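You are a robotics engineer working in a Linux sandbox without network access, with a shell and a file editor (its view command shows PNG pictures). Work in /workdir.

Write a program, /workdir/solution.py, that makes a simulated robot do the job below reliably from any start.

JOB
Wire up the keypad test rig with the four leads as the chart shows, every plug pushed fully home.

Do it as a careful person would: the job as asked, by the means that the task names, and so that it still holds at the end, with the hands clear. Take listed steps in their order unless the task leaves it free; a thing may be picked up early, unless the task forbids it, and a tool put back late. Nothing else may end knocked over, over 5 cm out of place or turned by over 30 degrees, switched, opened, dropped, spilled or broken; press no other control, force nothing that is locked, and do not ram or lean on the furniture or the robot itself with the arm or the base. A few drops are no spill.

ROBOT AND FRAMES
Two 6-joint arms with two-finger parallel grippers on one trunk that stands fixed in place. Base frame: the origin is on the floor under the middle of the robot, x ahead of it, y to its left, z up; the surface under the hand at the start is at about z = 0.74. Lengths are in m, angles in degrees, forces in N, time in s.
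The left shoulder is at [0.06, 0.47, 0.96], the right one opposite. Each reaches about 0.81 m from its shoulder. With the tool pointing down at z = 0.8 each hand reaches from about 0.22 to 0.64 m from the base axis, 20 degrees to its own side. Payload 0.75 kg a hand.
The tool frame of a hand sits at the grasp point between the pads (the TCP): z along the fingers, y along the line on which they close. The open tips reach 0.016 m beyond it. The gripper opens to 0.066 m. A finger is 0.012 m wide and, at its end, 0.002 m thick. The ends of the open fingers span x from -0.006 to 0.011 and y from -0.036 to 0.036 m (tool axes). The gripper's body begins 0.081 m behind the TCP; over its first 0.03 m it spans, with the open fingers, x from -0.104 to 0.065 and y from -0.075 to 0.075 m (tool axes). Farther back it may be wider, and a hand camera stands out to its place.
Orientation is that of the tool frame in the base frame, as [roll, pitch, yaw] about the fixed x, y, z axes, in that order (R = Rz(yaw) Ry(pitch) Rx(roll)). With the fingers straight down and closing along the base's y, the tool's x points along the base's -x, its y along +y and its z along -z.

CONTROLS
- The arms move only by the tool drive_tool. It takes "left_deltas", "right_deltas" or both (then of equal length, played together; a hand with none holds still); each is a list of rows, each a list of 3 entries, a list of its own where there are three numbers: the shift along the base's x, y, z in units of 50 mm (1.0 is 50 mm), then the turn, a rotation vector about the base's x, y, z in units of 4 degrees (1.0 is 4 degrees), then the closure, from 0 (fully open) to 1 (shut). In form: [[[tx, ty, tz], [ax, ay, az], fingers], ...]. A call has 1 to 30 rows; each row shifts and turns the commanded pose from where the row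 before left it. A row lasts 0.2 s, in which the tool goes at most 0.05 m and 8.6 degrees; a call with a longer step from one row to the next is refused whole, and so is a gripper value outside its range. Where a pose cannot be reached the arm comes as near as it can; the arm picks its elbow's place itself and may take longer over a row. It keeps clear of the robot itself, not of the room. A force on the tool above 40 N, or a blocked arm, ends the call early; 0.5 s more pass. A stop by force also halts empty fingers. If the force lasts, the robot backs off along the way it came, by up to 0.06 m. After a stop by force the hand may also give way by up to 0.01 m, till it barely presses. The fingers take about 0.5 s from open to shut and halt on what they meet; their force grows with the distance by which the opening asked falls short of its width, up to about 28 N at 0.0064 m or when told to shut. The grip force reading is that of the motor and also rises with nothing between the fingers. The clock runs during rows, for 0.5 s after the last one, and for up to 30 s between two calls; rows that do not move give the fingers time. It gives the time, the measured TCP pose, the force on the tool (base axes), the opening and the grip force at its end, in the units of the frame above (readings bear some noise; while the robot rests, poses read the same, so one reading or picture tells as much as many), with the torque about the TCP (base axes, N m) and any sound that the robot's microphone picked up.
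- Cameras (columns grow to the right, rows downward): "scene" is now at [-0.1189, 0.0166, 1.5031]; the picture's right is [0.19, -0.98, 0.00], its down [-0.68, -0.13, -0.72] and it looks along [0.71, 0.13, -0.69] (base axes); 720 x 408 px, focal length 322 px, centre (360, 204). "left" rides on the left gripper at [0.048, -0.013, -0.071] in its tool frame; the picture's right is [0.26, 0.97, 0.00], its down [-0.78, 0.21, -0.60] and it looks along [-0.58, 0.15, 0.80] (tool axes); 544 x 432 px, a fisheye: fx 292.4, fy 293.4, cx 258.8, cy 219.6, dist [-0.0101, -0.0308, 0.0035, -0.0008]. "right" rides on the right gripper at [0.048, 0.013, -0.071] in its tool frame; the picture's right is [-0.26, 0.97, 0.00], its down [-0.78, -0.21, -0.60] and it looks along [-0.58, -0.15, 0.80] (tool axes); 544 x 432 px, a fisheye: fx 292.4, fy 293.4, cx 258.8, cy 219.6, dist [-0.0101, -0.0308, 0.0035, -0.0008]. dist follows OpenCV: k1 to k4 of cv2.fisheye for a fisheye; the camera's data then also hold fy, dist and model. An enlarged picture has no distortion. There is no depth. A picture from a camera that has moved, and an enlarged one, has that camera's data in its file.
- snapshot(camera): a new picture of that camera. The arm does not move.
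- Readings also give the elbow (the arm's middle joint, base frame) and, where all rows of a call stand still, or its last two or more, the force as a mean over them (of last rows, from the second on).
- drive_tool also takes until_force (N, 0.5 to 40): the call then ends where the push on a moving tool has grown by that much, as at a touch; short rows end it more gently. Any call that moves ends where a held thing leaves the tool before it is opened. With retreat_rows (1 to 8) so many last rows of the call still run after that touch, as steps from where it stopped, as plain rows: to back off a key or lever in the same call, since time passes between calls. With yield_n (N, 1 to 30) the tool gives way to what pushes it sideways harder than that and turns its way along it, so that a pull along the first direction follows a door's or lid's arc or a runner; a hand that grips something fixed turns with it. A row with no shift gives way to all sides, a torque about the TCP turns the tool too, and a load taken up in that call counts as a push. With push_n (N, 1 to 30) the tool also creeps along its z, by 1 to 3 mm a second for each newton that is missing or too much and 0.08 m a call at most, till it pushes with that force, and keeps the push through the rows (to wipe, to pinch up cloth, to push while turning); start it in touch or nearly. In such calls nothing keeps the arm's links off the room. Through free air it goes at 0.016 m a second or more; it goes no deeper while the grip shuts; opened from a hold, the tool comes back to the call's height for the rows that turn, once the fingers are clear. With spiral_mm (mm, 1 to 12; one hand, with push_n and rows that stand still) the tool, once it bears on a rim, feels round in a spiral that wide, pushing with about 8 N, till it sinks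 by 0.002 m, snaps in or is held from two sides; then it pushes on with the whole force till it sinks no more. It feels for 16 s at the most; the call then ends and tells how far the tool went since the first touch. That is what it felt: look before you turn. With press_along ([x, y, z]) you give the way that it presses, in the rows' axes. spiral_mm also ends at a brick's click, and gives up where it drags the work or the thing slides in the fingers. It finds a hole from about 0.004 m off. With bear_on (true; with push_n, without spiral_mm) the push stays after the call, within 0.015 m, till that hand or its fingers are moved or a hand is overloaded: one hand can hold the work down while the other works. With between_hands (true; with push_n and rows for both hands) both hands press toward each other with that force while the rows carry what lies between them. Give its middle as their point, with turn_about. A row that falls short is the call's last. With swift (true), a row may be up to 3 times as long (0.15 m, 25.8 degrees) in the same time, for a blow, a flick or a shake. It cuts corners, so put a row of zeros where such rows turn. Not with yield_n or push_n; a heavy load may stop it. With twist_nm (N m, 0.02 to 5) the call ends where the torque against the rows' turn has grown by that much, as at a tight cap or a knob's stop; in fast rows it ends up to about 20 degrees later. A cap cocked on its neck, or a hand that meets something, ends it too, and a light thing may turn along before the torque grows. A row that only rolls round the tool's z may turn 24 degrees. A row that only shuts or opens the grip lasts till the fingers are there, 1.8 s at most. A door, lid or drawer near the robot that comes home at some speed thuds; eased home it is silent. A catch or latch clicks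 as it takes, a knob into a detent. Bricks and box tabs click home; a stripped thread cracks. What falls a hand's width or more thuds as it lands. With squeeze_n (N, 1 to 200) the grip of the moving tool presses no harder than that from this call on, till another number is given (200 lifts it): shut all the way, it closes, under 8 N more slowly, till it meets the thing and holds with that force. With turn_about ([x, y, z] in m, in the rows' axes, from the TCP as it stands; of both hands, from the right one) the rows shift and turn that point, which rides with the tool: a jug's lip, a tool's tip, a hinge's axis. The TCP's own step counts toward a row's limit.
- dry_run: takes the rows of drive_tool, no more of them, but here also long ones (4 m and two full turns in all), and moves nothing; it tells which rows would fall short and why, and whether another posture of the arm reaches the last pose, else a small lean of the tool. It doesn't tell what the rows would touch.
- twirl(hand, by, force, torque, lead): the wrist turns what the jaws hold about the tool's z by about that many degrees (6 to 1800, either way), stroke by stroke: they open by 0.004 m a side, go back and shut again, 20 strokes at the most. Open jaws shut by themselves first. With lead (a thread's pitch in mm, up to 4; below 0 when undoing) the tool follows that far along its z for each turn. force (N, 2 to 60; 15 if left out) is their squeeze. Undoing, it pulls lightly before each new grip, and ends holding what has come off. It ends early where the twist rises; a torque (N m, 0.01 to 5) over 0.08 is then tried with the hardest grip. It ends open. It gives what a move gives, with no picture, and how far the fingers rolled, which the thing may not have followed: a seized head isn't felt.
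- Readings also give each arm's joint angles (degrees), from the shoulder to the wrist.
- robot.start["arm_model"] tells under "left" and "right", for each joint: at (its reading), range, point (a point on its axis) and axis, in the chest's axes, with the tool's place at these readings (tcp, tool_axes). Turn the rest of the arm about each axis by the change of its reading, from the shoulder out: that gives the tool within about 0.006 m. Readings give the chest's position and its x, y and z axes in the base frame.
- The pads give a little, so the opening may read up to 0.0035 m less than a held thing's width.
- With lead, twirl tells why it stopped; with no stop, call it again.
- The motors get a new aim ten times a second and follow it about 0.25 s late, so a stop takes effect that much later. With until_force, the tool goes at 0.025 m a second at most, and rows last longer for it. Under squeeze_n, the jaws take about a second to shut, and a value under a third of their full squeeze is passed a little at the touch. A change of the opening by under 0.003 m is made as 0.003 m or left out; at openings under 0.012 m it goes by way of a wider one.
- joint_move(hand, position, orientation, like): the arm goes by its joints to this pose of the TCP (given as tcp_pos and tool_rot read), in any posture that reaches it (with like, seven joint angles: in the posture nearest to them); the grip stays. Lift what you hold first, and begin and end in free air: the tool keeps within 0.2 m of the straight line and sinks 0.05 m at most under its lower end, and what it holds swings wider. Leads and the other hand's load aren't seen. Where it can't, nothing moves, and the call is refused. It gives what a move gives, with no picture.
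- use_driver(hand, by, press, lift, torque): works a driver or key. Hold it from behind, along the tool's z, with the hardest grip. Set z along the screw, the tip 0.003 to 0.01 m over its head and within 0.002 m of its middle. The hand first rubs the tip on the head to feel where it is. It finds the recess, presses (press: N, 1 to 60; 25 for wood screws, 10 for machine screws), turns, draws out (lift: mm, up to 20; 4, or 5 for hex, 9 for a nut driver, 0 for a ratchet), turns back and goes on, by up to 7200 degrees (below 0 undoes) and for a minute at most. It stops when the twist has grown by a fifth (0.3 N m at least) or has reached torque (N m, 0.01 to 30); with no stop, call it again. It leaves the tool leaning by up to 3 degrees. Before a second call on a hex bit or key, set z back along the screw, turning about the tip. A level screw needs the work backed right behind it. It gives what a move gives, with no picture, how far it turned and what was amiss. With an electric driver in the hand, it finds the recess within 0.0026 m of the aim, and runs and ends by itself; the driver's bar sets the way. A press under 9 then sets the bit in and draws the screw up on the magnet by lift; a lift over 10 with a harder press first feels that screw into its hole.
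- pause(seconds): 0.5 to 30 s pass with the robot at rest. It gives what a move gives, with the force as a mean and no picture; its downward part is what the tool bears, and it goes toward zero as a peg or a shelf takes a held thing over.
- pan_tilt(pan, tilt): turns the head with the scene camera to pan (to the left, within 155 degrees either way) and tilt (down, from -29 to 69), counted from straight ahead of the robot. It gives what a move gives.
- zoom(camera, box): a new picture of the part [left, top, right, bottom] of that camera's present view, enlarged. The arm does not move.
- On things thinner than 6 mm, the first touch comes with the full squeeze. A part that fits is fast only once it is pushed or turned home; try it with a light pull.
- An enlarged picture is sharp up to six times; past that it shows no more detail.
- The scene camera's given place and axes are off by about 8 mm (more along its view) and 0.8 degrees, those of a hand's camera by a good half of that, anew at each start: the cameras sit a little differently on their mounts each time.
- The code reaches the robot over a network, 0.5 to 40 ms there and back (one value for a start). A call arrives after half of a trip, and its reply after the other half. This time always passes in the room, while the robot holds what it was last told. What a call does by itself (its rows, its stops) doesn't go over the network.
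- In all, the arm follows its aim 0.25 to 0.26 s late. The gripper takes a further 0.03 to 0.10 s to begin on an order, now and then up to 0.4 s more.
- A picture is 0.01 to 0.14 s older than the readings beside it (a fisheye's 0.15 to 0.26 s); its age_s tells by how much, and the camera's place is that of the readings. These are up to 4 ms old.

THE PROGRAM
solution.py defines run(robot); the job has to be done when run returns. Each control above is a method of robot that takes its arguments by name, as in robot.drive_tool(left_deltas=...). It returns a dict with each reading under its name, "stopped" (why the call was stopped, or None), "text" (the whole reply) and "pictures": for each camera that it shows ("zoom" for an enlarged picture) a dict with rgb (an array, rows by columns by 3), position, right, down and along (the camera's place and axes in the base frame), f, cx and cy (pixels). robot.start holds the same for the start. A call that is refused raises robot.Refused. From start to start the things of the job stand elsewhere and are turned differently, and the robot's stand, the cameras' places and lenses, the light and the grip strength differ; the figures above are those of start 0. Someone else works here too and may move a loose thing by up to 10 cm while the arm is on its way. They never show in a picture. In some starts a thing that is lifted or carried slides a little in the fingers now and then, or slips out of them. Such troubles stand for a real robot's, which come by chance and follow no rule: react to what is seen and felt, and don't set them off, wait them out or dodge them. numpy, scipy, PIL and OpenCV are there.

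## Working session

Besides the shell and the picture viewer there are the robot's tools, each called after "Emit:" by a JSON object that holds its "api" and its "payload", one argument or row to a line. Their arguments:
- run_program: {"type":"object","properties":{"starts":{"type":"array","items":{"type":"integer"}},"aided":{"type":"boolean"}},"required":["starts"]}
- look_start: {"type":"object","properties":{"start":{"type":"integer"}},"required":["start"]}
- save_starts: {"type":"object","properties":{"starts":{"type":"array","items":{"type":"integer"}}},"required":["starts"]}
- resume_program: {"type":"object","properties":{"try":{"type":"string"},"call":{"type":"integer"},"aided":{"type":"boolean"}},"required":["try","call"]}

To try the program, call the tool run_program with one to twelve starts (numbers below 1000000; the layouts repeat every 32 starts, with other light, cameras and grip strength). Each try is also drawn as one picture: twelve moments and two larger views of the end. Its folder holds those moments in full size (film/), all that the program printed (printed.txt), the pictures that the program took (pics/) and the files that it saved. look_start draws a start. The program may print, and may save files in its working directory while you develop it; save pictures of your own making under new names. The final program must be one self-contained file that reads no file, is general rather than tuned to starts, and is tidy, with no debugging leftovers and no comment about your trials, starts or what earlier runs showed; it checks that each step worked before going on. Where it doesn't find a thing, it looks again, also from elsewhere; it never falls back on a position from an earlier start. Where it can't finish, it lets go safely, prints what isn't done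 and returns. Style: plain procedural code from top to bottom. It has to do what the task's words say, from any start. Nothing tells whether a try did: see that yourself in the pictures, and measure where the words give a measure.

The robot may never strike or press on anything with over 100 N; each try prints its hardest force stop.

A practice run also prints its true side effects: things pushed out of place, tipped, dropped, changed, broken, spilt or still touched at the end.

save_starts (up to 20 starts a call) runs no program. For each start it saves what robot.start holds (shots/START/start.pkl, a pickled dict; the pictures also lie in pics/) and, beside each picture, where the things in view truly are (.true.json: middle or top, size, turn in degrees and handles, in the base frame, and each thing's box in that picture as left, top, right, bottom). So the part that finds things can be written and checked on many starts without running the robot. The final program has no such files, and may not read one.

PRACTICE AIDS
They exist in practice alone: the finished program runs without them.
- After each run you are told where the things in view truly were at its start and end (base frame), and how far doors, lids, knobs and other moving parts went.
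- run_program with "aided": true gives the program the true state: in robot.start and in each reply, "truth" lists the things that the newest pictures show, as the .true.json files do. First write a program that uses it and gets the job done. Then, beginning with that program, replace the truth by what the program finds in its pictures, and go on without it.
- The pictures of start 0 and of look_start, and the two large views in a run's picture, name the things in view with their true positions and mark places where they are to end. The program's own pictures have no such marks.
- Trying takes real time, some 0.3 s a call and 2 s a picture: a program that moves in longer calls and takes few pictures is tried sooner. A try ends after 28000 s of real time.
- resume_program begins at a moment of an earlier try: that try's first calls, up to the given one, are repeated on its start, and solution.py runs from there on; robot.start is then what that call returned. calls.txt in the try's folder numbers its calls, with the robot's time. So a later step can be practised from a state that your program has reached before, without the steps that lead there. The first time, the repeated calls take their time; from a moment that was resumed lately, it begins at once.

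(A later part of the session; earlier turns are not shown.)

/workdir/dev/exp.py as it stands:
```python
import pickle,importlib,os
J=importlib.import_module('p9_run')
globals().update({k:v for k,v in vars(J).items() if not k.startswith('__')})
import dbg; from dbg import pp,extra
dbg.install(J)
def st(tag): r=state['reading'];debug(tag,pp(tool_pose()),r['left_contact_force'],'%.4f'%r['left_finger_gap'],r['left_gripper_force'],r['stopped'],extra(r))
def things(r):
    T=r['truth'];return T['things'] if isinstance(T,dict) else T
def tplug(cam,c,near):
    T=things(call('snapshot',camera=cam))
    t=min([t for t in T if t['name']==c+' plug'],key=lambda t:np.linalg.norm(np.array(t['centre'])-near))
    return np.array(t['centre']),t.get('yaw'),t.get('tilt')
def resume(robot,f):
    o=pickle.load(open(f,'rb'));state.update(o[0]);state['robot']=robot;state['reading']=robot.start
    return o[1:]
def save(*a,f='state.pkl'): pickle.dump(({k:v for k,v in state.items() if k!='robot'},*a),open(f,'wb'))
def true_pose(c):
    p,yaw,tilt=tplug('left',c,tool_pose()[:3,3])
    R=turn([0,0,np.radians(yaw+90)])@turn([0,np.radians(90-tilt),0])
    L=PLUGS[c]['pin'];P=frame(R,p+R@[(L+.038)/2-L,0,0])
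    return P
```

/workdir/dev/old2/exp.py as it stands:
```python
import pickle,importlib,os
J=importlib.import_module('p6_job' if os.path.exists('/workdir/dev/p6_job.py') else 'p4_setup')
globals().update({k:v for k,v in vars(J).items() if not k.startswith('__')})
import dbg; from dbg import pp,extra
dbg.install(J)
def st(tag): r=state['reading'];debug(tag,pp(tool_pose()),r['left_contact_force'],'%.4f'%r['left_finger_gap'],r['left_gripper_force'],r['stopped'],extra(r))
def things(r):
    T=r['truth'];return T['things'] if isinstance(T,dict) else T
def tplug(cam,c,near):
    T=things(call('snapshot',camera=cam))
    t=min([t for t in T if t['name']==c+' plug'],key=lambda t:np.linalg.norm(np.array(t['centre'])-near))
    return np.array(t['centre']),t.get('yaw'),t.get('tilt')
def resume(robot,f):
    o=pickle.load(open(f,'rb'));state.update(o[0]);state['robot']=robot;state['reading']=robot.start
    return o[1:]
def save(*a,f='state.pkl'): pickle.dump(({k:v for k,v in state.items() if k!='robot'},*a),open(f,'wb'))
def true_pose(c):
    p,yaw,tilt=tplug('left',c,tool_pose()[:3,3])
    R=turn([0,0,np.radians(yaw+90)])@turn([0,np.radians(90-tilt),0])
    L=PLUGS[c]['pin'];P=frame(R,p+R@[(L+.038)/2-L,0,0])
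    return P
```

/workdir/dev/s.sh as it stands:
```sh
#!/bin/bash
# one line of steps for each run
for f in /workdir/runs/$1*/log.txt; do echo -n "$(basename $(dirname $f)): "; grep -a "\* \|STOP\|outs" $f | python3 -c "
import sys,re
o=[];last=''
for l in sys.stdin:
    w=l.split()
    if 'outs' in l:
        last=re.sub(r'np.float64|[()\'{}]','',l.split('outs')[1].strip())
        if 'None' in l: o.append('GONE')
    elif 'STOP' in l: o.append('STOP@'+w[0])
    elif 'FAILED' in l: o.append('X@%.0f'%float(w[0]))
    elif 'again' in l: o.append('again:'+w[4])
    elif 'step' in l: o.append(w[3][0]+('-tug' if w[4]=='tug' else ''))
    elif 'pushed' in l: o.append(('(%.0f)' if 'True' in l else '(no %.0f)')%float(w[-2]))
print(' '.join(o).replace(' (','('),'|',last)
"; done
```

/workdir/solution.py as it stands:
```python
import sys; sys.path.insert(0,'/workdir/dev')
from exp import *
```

```bash
cd /workdir/dev; ls; cat build.py; ./s.sh 084 | head -150
```

```text
__pycache__
a.py
ab.py
am.py
ba0.py
br.py
build.py
built_068.txt
built_080.txt
dbg.py
devsol.py
ev.py
exp.py
fm.py
kin.py
lib.py
mm.py
names.py
old
old10
old11
old12
old2
old3
old4
old5
old6
old7
old8
old9
p1_vision.py
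p2_rig.py
p2b_bench.py
p3_motion.py
p4_setup.py
p5_plan.py
p6_plug.py
p7_insert.py
p8_job.py
p9_run.py
q.pkl
q.py
q2.py
q3.pkl
q3.py
r1.py
reg0.py
reg1.py
remap.py
rep.py
s.sh
st.py
t.py
t2.py
t3.py
t4.py
t5.py
u.py
viz.py
watch.py
wig.py
x1.py
"""Joins the parts into one file without the debugging statements."""
import ast,re,sys,glob
out=[]
for f in sorted(glob.glob('/workdir/dev/p[0-9]*_*.py'),key=lambda f:f.split('/')[-1].replace('_',' ')):
    src=open(f).read();lines=src.split('\n');drop=set()
    for n in ast.walk(ast.parse(src)):
        if isinstance(n,ast.Expr) and isinstance(n.value,ast.Call) and getattr(n.value.func,'id','')=='debug':
            drop|=set(range(n.lineno-1,n.end_lineno))
    keep=[l for i,l in enumerate(lines) if i not in drop and not l.endswith('# DEV') and not re.match(r'from p\d\w* import',l)]
    out.append('\n'.join(keep).strip('\n'))
text=re.sub(r'\n{4,}','\n\n\n','\n\n\n'.join(out))+'\n'
ast.parse(text)
open(sys.argv[1] if len(sys.argv)>1 else '/workdir/solution.py','w').write(text)
print(len(text.split('\n')),'lines; longest',max(map(len,text.split('\n'))))
084_start170: r(9) r-tug r(10) y(6) y-tug y(8) g(7) g(11) b(8) b(8) | 5 V: -0.3, LAMP: 0.1, C: 0.2, ROWS: 0.1, TRIG: -0.5, START: 0.1, A: 0.4, COLS: 0.3
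084_start179: g-tug r-tug r(10) r-tug r-tug r(12) y-tug y-tug g(9) g-tug g-tug g(7) y-tug y(8) y-tug y X@894 y(8) b(6) b(7) | 5 V: -0.4, LAMP: -0.3, START: -0.1, TRIG: -0.4, C: 0.2, ROWS: 0.4, A: -0.0, COLS: 0.6
084_start194: r-tug r(12) r(10) y(10) y-tug y(8) g(8) g-tug g(10) b(8) b(8) | LAMP: -0.1, 5 V: -0.3, C: 0.5, ROWS: 0.1, TRIG: -0.5, START: -0.0, A: 0.2, COLS: 0.5
084_start211: g-tug r-tug STOP@166.5 r(12) r-tug r(12) y-tug g(9) y(7) g-tug g(7) y-tug STOP@679.9 y r X@750 y(7) b STOP@835.1 X@835 b(7) b(8) | 5 V: -0.5, LAMP: 0.1, START: -0.2, C: 0.2, TRIG: -0.5, ROWS: 0.2, A: 0.1, COLS: 0.5
084_start48: r-tug STOP@77.9 X@88 r-tug r(10) r-tug r(10) y(7) y-tug y-tug y-tug y(8) b(8) b(7) g(8) g(11) | 5 V: -0.3, LAMP: -0.2, C: 0.2, ROWS: 0.4, A: 0.3, COLS: 0.4, TRIG: -0.5, START: -0.0
084_start49: r(13) r(12) g(8) g-tug g-tug g(9) y(16) y-tug y-tug y(8) b(8) b-tug b(8) | LAMP: -0.3, 5 V: -0.4, TRIG: -0.2, START: -0.1, C: 0.8, ROWS: 0.1, A: 0.2, COLS: 0.2
084_start50: r(14) r(9) g(9) g-tug g(9) b(6) b(7) y(8) y-tug y(8) | 5 V: -0.3, LAMP: -0.2, TRIG: -0.5, START: -0.0, A: 0.2, COLS: 0.3, C: 0.3, ROWS: 0.4
084_start52: r(14) r STOP@212.7(15) y-tug y(8) y-tug y(9) g(7) g(10) b(7) b-tug b(8) again:START(no 9) | 5 V: -0.3, LAMP: -0.1, C: 0.2, ROWS: 0.3, TRIG: -0.5, START: 0.1, A: 0.4, COLS: 0.5
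084_start54: r(12) r(11) y-tug y(7) y-tug y-tug g(9) g(13) y-tug y X@629 y X@663 y(8) b-tug X@769 b-tug STOP@804.4 b-tug b-tug again:LAMP(no 12) b(7) b(7) | LAMP: -0.3, 5 V: -0.2, C: 0.6, TRIG: -0.4, START: -0.1, ROWS: 0.2, A: -0.0, COLS: 0.6
084_start56: r(12) r(11) y-tug STOP@219.5 y-tug STOP@251.7 y(7) y(8) g-tug g(8) g-tug STOP@541.1 g(10) b(6) b-tug b(10) | 5 V: -0.4, LAMP: -0.0, C: 0.4, ROWS: -0.0, TRIG: -0.5, START: 0.2, A: 0.0, COLS: 0.4
084_start58: r-tug r-tug r(10) r(11) b(7) b-tug b-tug b(7) g(7) g(12) y-tug X@722 y-tug STOP@767.7 y(8) y-tug X@913 y-tug y(9) again:LAMP(no 9) | 5 V: -0.1, LAMP: -0.2, A: 0.2, COLS: 0.1, TRIG: -0.4, START: -0.2, C: 0.1, ROWS: 0.0
084_start59: r-tug r(10) r(10) y-tug y(6) y-tug y(8) b(8) b(7) g-tug g(7) g(7) | 5 V: -0.5, LAMP: -0.2, C: 0.4, ROWS: -0.2, A: 0.5, COLS: 0.4, TRIG: -0.4, START: -0.0
```

```bash
cd /workdir/dev; python build.py; cp /workdir/solution.py built_085.txt; python -m pyflakes /workdir/solution.py 2>&1 | head; sed -n 1,420p /workdir/solution.py
```

```text
1690 lines; longest 120
python3.13: No module named pyflakes
"""Wires up the keypad test rig as its chart shows.

The head's camera finds the boxes, reads the chart and maps the leads on the bench. One step at a time a hand then
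takes a plug to its socket and pushes it in till it snaps, or first tugs a lead by its cable to where its plug lies
free. After each step the head's camera checks all seated plugs.
"""
import contextlib
import functools
import itertools

import cv2
import numpy as np
from scipy.optimize import least_squares
from scipy.spatial.transform import Rotation
from scipy.stats import theilslopes

TABLE_Z = 0.74
UP = np.array([0.0, 0.0, 1.0])
# Log chroma (red-green, blue-yellow) of each lead against the bench top.
HUES = {"red": (0.78, -0.34), "yellow": (0.11, -0.95), "green": (-0.56, 0.04), "blue": (-0.52, 0.96)}
# Plug frame: origin in the front of the body, x toward the tip, y across, z up.
PLUGS = {
    "red": dict(flat=False, half=(0.006, 0.006), pin=0.010, cable=0.32, sway=(0, 0.4), play=0.0007),
    "green": dict(flat=False, half=(0.006, 0.006), pin=0.014, cable=0.43, sway=(1, 1), play=0.0004),
    "yellow": dict(flat=True, half=(0.008, 0.0065), pin=0.013, cable=0.43, sway=(1, 1), play=0.00085),
    "blue": dict(flat=True, half=(0.008, 0.0065), pin=0.013, cable=0.5, sway=(1, 1), play=0.00085),
}
BODY, SLEEVE = 0.028, 0.010


def turn(vector):
    return Rotation.from_rotvec(vector).as_matrix()


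def turn_vector(matrix):
    return Rotation.from_matrix(matrix).as_rotvec()


def frame(rotation, origin):
    pose = np.eye(4)
    pose[:3, :3], pose[:3, 3] = rotation, origin
    return pose


def apply(pose, points):
    return np.asarray(points, float) @ pose[:3, :3].T + pose[:3, 3]


def inverse(pose):
    return frame(pose[:3, :3].T, -pose[:3, :3].T @ pose[:3, 3])


def nudged(pose, step):
    """The pose turned by step[:3] and shifted by step[3:] in its own axes."""
    return pose @ frame(turn(step[:3]), step[3:])


def camera_pose(picture):
    axes = np.column_stack([picture["right"], picture["down"], picture["along"]])
    u, _, vt = np.linalg.svd(axes)
    return frame(u @ vt, picture["position"])


def project(picture, points):
    """Pixels of points that are given in the camera's axes."""
    points = np.asarray(points, float)
    x, y, z = points[..., 0], points[..., 1], points[..., 2]
    if picture.get("model") == "fisheye":
        side = np.maximum(np.hypot(x, y), 1e-9)
        angle = np.arctan2(side, z)
        scale = angle * np.polyval([*picture["dist"][::-1], 1.0], np.minimum(angle, 1.3) ** 2) / side
    else:
        scale = 1.0 / np.maximum(z, 1e-4)
    return np.stack([picture["cx"] - 0.5 + picture["f"] * x * scale,
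                     picture["cy"] - 0.5 + picture.get("fy", picture["f"]) * y * scale], -1)


def sample(image, pixels):
    pixels = np.clip(pixels, -100, 5000).astype(np.float32)
    return cv2.remap(image, pixels[..., 0], pixels[..., 1], cv2.INTER_LINEAR)


def chroma(rgb, bench):
    level = np.log((np.asarray(rgb, np.float32) + 8) / (np.float32(bench) + 8))
    return np.stack([level[..., 0] - level[..., 1], level[..., 2] - (level[..., 0] + level[..., 1]) / 2], -1)


def colour_score(rgb, bench, colour):
    """About 1 on a lead of this colour, 0 or less on everything else."""
    hue = np.float32(HUES[colour])
    seen = chroma(rgb, bench)
    along = seen @ hue / (hue @ hue)
    across = np.abs(seen @ np.float32([hue[1], -hue[0]])) / (hue @ hue)
    return np.clip(along - 1.5 * np.maximum(across - 0.15 * np.maximum(along, 0) - 0.08, 0), 0, 1)


def pixel_ray(picture, u, v):
    """Direction of a pixel of an undistorted picture, in the camera's axes."""
    ray = np.array([(u + 0.5 - picture["cx"]) / picture["f"], (v + 0.5 - picture["cy"]) / picture["f"], 1.0])
    return ray / np.linalg.norm(ray)


def ring(x, radius, count=32):
    angle = np.arange(count) * 2 * np.pi / count
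    return np.stack([np.full(count, x), radius * np.cos(angle), radius * np.sin(angle)], -1)


def plug_shape(colour):
    """Convex parts of a plug: those whose outline counts (body, sleeve) and those that hide it (cable)."""
    half = PLUGS[colour]["half"]
    if PLUGS[colour]["flat"]:
        rounding = 0.0016
        ball = np.array([[x, y, z] for x in range(3) for y in range(3) for z in range(3) if x + y + z], float)
        corner = np.array([BODY / 2, *half]) + rounding * (ball / np.linalg.norm(ball, axis=1, keepdims=True) - 1)
        body = np.vstack([corner * [a, b, c] for a in (-1, 1) for b in (-1, 1) for c in (-1, 1)]) - [BODY / 2, 0, 0]
    else:
        body = np.vstack([ring(0, half[0] - 0.0002), ring(-0.0002, half[0]),
                          ring(0.0005 - BODY, half[0]), ring(-BODY, half[0] - 0.0005)])
    end = -BODY - SLEEVE
    sleeve = np.vstack([ring(-BODY, 0.00385), ring(end, 0.003)])
    return [body, sleeve], [np.vstack([ring(end, 0.0024), ring(end - 0.01, 0.004)])]


def finger_slice(gap, side, back):
    """The corners, in the tool frame, of a cut through a finger this far behind its end."""
    return [[x, side * (gap / 2 + y), 0.016 - back] for x in (-0.00295 - 0.342 * back, 0.00707 + 0.193 * back)
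            for y in (0.095 * back, 0.00168 + 0.461 * back)]


def finger_shape(gap):
    """Convex parts of the fingers in the tool frame: their ends, and what lies behind these."""
    return [[np.array(finger_slice(gap, side, a) + finger_slice(gap, side, b)) for side in (-1, 1)]
            for a, b in ((0.0, 0.025), (0.022, 0.068))]


def outline(picture, shape, pose, spacing):
    """Points of a shape that lie on its outline in the picture, and the outward normals there."""
    parts = shape[0] + shape[1]
    pixels = [project(picture, apply(pose, part)).astype(np.float32) for part in parts]
    hulls = [cv2.convexHull(p, returnPoints=False).ravel() for p in pixels]
    points, normals = [], []
    for k in range(len(shape[0])):
        corners, flat = parts[k][hulls[k]], pixels[k][hulls[k]]
        edges = np.roll(flat, -1, 0) - flat
        lengths = np.linalg.norm(edges, axis=1) + 1e-6
        ends = np.cumsum(lengths)
        for s in np.arange(0, min(ends[-1], 600 * spacing), spacing):
            i = np.searchsorted(ends, s)
            share = 1 - (ends[i] - s) / lengths[i]
            at = tuple(float(v) for v in flat[i] + share * edges[i])
            if all(cv2.pointPolygonTest(pixels[j][hulls[j]], at, True) < -spacing / 2
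                   for j in range(len(parts)) if j != k):
                points.append(corners[i] + share * (corners[(i + 1) % len(corners)] - corners[i]))
                normals.append(np.array([edges[i][1], -edges[i][0]]) / lengths[i])
    return np.reshape(points, (-1, 3)), np.reshape(normals, (-1, 2))


def find_edges(rgb, score, pixels, normals, reach):
    """Along each normal, where the score drops; and whether it does so clearly."""
    steps = np.arange(-reach - 4, reach + 5)
    lines = pixels[:, None] + steps[None, :, None] * normals[:, None]
    drop = cv2.filter2D(sample(score, lines), -1, np.float32([[1, 1, 1, 1, 0, -1, -1, -1, -1]]) / 4)
    best = (drop[:, 4:-4] * (1 - 0.3 * np.abs(steps[4:-4]) / reach)).argmax(1) + 4
    change = np.linalg.norm(np.gradient(sample(rgb, lines), axis=1), axis=2)
    weight = change ** 3 * (np.abs(np.arange(len(steps)) - best[:, None]) <= 3) + 1e-9
    found = pixels + ((weight * steps).sum(1) / weight.sum(1))[:, None] * normals
    inside = (found > 4).all(1) & (found < np.array(rgb.shape[1::-1]) - 5).all(1)
    return found, (drop[np.arange(len(pixels)), best] > 0.25) & inside


def fit_shape(picture, score, shape, guess, sigma, reaches=(0.003, 0.0015, 0.0008, 0.0005)):
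    """Pose of a shape in the camera from its outline, and the share of the outline that fits."""
    rgb = cv2.GaussianBlur(picture["rgb"].astype(np.float32), (0, 0), 0.8)
    score = cv2.GaussianBlur(score, (0, 0), 0.8)
    step, share = np.zeros(6), 0.0
    per_metre = picture["f"] / np.linalg.norm(guess[:3, 3])
    for reach in reaches:
        pose = nudged(guess, step)
        points, normals = outline(picture, shape, pose, max(2.0, 0.0005 * per_metre))
        if len(points) < 12:
            return guess, 0.0
        found, clear = find_edges(rgb, score, project(picture, apply(pose, points)), normals,
                                  max(2, int(reach * per_metre)))
        if clear.sum() < 10:
            return guess, 0.0

        def miss(trial):
            return ((project(picture, apply(nudged(guess, trial), points)) - found) * normals).sum(1)[clear] / per_metre

        soft = max(reach / 4, 0.00012)

        def costs(trial):
            misses = miss(trial) / soft
            return np.r_[np.sign(misses) * np.sqrt(np.log1p(misses ** 2)) * soft / 0.0003, trial / sigma]

        step = least_squares(costs, step, x_scale=[0.05] * 3 + [0.001] * 3).x
        share = (np.abs(miss(step)) < max(0.0004, 1.2 / per_metre)).sum() / len(points)
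    return nudged(guess, step), share


def silhouette(picture, parts, pose):
    mask = np.zeros(picture["rgb"].shape[:2], np.uint8)
    for part in parts:
        hull = cv2.convexHull(np.clip(project(picture, apply(pose, part)), -2000, 3000).astype(np.float32))
        cv2.fillConvexPoly(mask, np.round(hull).astype(np.int32), 1)
    return mask


def spot_shape(picture, score, shape, guess):
    """The guess swung about the camera to where the score shows the shape best, and how well it does."""
    filled, hidden = [silhouette(picture, parts, guess)[::2, ::2] for parts in shape]
    if filled.sum() < 20:
        return guess, 0.0
    margin = max(2, int(0.0015 * picture["f"] / np.linalg.norm(guess[:3, 3])))
    around = cv2.dilate(filled, cv2.getStructuringElement(cv2.MORPH_ELLIPSE, (2 * margin + 1,) * 2)) > (filled | hidden)
    x, y, w, h = cv2.boundingRect(filled | around)
    kernel = (filled / filled.sum() - 0.7 * around / around.sum())[y:y + h, x:x + w].astype(np.float32)
    match = cv2.filter2D(np.clip(score[::2, ::2] / 0.6, 0, 1), -1, kernel, borderType=cv2.BORDER_CONSTANT)
    _, best, _, at = cv2.minMaxLoc(match)
    swing = np.cross(pixel_ray(picture, 2 * (x + w // 2), 2 * (y + h // 2)), pixel_ray(picture, 2 * at[0], 2 * at[1]))
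    return frame(guess[:3, :3], turn(swing) @ guess[:3, 3]), best


# Rig frame: origin on the fixture's front, midway along its row of sockets; x into the boxes, z up.
SOCKET_HEIGHT = 0.045
SOCKETS = {"A": 0.328, "B": 0.276, "C": 0.224, "TRIG": 0.172, "ROWS": 0.078, "COLS": 0.026,
           "START": -0.026, "LAMP": -0.078, "5 V": -0.169, "12 V": -0.221}
SOCKET_RADIUS = {"TRIG": 0.0022, "START": 0.0022, "LAMP": 0.0034, "5 V": 0.0034, "12 V": 0.0034}
# Middle, width, top, paint, ink, and the print (text, left, right, top, bottom in mm from the middle).
BOXES = [
    (0.250, 0.230, 0.079, (155, 158, 150), (35, 35, 33),
     [("MATRIX", -70.2, -5, 73.2, 60.8), ("TESTER", 0.4, 70.1, 73.2, 60.8), ("", -57.5, 57.5, 54.4, 34.1),
      ("A", -83, -73, 27.5, 16.6), ("B", -30.7, -20.8, 27.5, 16.6), ("C", 21, 30.8, 27.5, 16.6),
      ("TRIG", 60.2, 95.3, 27.5, 16.6)]),
    (0.0, 0.230, 0.056, (45, 78, 120), (200, 200, 195),
     [("KEYPAD", -77.9, -5.3, 49, 35.6), ("FIXTURE", 1.6, 78.2, 49, 35.6), ("ROWS", -98.7, -56.7, 27.3, 16.7),
      ("COLS", -46.3, -5.3, 27.5, 16.5), ("START", 5.1, 47.6, 27.1, 17.1), ("LAMP", 57.5, 99.4, 27.5, 16.5)]),
    (-0.195, 0.120, 0.067, (52, 52, 54), (200, 200, 195),
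     [("LAMP", -49.2, -10.1, 57.4, 46.5), ("SUPPLY", -5.7, 49.2, 57.4, 46.5), ("5", -37.3, -29.4, 27.5, 16.3),
      ("V", -24.9, -14.6, 27.5, 16.3), ("12", 11.1, 27.4, 27.5, 16.1), ("V", 31.9, 42.2, 27.5, 16.1)]),
]
BOX_DEPTH = 0.13
TEXEL = 0.0005
FACE_CORNER = np.array([0.415, 0.125])
FACE_SIZE = (420, 1440)
# Places of the sockets on the chart, in widths of its blue panel from that panel's middle.
CHART_DOTS = [-1.445, -1.22, -0.99, -0.76, -0.342, -0.116, 0.116, 0.342, 0.74, 0.973]


def texel(y, z):
    return (FACE_CORNER - [y, z]) / TEXEL


def face_point(texels):
    texels = np.asarray(texels, float)
    return np.concatenate([np.zeros_like(texels[..., :1]), FACE_CORNER - texels * TEXEL], -1)


def face_view(picture, rig):
    """The picture as it falls on the plane of the box fronts; rig is the rig's pose in the camera."""
    rows, columns = np.mgrid[:FACE_SIZE[0], :FACE_SIZE[1]]
    return sample(picture["rgb"], project(picture, apply(rig, face_point(np.stack([columns, rows], -1)))))


def detail(rgb, blur=1.0):
    grey = np.log(cv2.cvtColor(rgb, cv2.COLOR_RGB2GRAY).astype(np.float32) + 25)
    return cv2.GaussianBlur(grey, (0, 0), blur) - cv2.GaussianBlur(grey, (0, 0), 6)


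def sketch_faces():
    """A drawing of the three box fronts, and the patches (column, row, half width, half height) with print."""
    fine = 4
    image = np.full((FACE_SIZE[0] * fine, FACE_SIZE[1] * fine, 3), (120, 115, 98), np.uint8)
    patches = []

    def at(y, z):
        return tuple(int(v) for v in np.round((texel(y, z) + 0.5) * fine))

    for middle, width, lid, paint, ink, words in BOXES:
        cv2.rectangle(image, at(middle + width / 2, lid), at(middle - width / 2, -SOCKET_HEIGHT), paint, -1)
        for text, left, right, top, bottom in words:
            (u0, v0), (u1, v1) = at(middle - left / 1000, top / 1000), at(middle - right / 1000, bottom / 1000)
            glyphs = np.zeros((160, 700), np.uint8) if text else np.ones((1, 1), np.uint8)
            if text:
                cv2.putText(glyphs, text, (20, 120), cv2.FONT_HERSHEY_SIMPLEX, 4, 1, 15)
            x, y, w, h = cv2.boundingRect(glyphs)
            image[v0:v1, u0:u1][cv2.resize(glyphs[y:y + h, x:x + w], (u1 - u0, v1 - v0)) > 0] = ink
            patches.append(np.array([u0 + u1, v0 + v1, u1 - u0 + 8 * fine, v1 - v0 + 8 * fine]) // (2 * fine))
    for name, y in SOCKETS.items():
        for rim, paint in ((0.0007, (150, 150, 145)), (0.0, (35, 33, 28))):
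            if name in SOCKET_RADIUS:
                cv2.circle(image, at(y, 0), round((SOCKET_RADIUS[name] + rim) / TEXEL * fine), paint, -1)
            else:
                cv2.rectangle(image, at(y + 0.0064 + rim, 0.0044 + rim), at(y - 0.0064 - rim, -0.0044 - rim), paint, -1)
        patches.append(np.array([*np.round(texel(y, 0)), *((12, 12) if name in SOCKET_RADIUS else (19, 15))], int))
    return cv2.resize(image, FACE_SIZE[::-1], interpolation=cv2.INTER_AREA), np.array(patches)


def likeness(seen, known, patch, reach):
    """How well a patch of the known face fits the seen one, for each shift up to reach texels."""
    u, v, w, h = patch
    window = cv2.getRectSubPix(seen, (int(2 * (w + reach) + 1), int(2 * (h + reach) + 1)), (float(u), float(v)))
    window = window + np.random.default_rng(0).normal(0, 0.002, window.shape).astype(np.float32)
    return cv2.matchTemplate(window, known[v - h:v + h + 1, u - w:u + w + 1], cv2.TM_CCOEFF_NORMED)


def peak(scores):
    """Height of the highest point and its offset from the middle; height 0 if it lies on the border."""
    _, best, _, (u, v) = cv2.minMaxLoc(scores)
    if not (0 < u < scores.shape[1] - 1 and 0 < v < scores.shape[0] - 1):
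        return 0.0, np.zeros(2)
    fraction = [0.5 * (a - b) / min(a - 2 * best + b, -1e-9)
                for a, b in ((scores[v, u - 1], scores[v, u + 1]), (scores[v - 1, u], scores[v + 1, u]))]
    return best, np.array([u, v]) + fraction - (np.array(scores.shape[::-1]) - 1) / 2


def match_face(picture, rig, known, patches, reach, least, blur):
    """Points of the rig that the picture shows, with their pixels."""
    height, width = picture["rgb"].shape[:2]
    pixels = project(picture, apply(rig, face_point(patches[:, :2])))
    patches = patches[((pixels > 0) & (pixels < [width, height])).all(1)]
    seen = detail(face_view(picture, rig), blur)
    maps = [likeness(seen, known, patch, reach) for patch in patches]
    if reach > 20 and maps:
        votes = sum(cv2.dilate(np.maximum(m - 0.5, 0) ** 2, np.ones((7, 7))) for m in maps)
        u, v = cv2.minMaxLoc(cv2.GaussianBlur(votes, (0, 0), 3))[3]
        near = np.hypot(*(np.mgrid[:2 * reach + 1, :2 * reach + 1] - np.array([v, u])[:, None, None])) < 12
        maps = [m - np.float32(0.5) * ~near for m in maps]
    peaks = [peak(m) for m in maps]
    found = [(patch[:2], patch[:2] + shift) for patch, (best, shift) in zip(patches, peaks) if best > least]
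    found = np.reshape(found, (-1, 2, 2))
    return face_point(found[:, 0]), project(picture, apply(rig, face_point(found[:, 1])))


def fit_faces(pictures, guess, sigma, known, patches, reaches, least, blur=1.0):
    """Pose of the rig in a camera from the print on the box fronts, and the rig's points that agree with it."""
    step = np.zeros(6)

    def pose(trial):
        return frame(turn(trial[:3]), trial[3:]) @ guess

    for reach in reaches:
        matches = [match_face(picture, pose(step), known, patches, reach, least, blur) for picture in pictures]
        points = np.vstack([m[0] for m in matches])
        if len(points) < 3:
            return guess, points[:0]

        def miss(trial):
            return np.vstack([(project(picture, apply(pose(trial), p)) - pixels) / picture["f"]
                              * np.linalg.norm(apply(guess, p), axis=1, keepdims=True)
                              for picture, (p, pixels) in zip(pictures, matches)])

        soft = 0.0002 + 0.00004 * reach

        def costs(trial):
            misses = miss(trial).ravel() / soft
            return np.r_[np.sign(misses) * np.sqrt(np.log1p(misses ** 2)) * 1.5, trial / sigma]

        step = least_squares(costs, step, x_scale=[0.02] * 3 + [0.002] * 3).x
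    return pose(step), points[np.linalg.norm(miss(step), axis=1) < 0.0008]


def spot_rig(picture, sketch):
    """Rough place of the rig in the base frame from a wide picture, and how well it fits."""
    (u0, v0), (u1, v1) = texel(0.375, 0.08).astype(int), texel(-0.265, -0.05).astype(int)
    shrink = 6
    drawing = cv2.resize(sketch[v0:v1, u0:u1], None, fx=1 / shrink, fy=1 / shrink, interpolation=cv2.INTER_AREA)
    camera = camera_pose(picture)
    best, place = 0.0, None
    for x in np.arange(0.34, 0.72, 0.02):
        rows, columns = np.mgrid[-12:drawing.shape[0] + 12, :480] * TEXEL * shrink
        top = TABLE_Z + SOCKET_HEIGHT + face_point([u0, v0])[2]
        plane = np.stack([np.full(rows.shape, x), 0.8 - columns, top - rows], -1)
        view = sample(picture["rgb"], project(picture, apply(inverse(camera), plane)))
        _, score, _, (u, v) = cv2.minMaxLoc(cv2.matchTemplate(view, drawing, cv2.TM_CCOEFF_NORMED))
        if score > best:
            ray = plane[v, u] - face_point([u0, v0]) - camera[:3, 3]
            best, place = score, camera[:3, 3] + ray * (TABLE_Z + SOCKET_HEIGHT - camera[2, 3]) / ray[2]
    return place, best


def chart_wiring(picture, rig):
    """The two sockets that the chart joins with each colour, or None if it can't be read."""
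    rows, columns = np.mgrid[-200:100, -300:300] * 0.001
    plane = np.stack([0.28 - 0.26 * rows, 0.04 - columns, 0.21 - 0.97 * rows], -1)
    view = sample(picture["rgb"], project(picture, apply(rig, plane)))
    paper = np.percentile(view[200:260, 200:400].reshape(-1, 3), 70, axis=0) * [1.02, 1.0, 0.88]
    blue = (colour_score(view, paper, "blue") > 0.4).astype(np.uint8)
    blue = cv2.morphologyEx(cv2.morphologyEx(blue, cv2.MORPH_CLOSE, np.ones((5, 5))), cv2.MORPH_OPEN, np.ones((9, 9)))
    count, _, stats, _ = cv2.connectedComponentsWithStats(blue)
    if count < 2:
        return None
    x, y, w, h, _ = stats[1 + stats[1:, 4].argmax()]
    wiring = {colour: [] for colour in HUES}
    for name, dot in zip(SOCKETS, CHART_DOTS):
        stub = cv2.getRectSubPix(view, (21, 9), (float(x + w * (0.5 + dot)), float(y + h + 0.06 * w)))
        scores = {colour: np.median(colour_score(stub, paper, colour).max(1)) for colour in HUES}
        colour = max(scores, key=scores.get)
        if scores[colour] > 0.4 and PLUGS[colour]["flat"] != (name in SOCKET_RADIUS):
            wiring[colour].append(name)
    return wiring if all(len(ends) == 2 for ends in wiring.values()) else None


# The map of the bench has a cell for each mm: rows run back from the box fronts, columns from left to right.
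MAP_CORNER = np.array([0.0, 0.53])
MAP_SIZE = (345, 950)
CELL = 0.001


def map_cell(points):
    """Column and row of points of the rig frame."""
    return ((MAP_CORNER - np.asarray(points)[..., :2]) / CELL)[..., ::-1]


def map_point(column, row):
    """The point of the rig frame, at half a plug's height over the bench, that a cell shows."""
    return np.stack([MAP_CORNER[0] - row * CELL, MAP_CORNER[1] - column * CELL, 0 * row + 0.008 - SOCKET_HEIGHT], -1)


def bench_map(pictures, rig):
```

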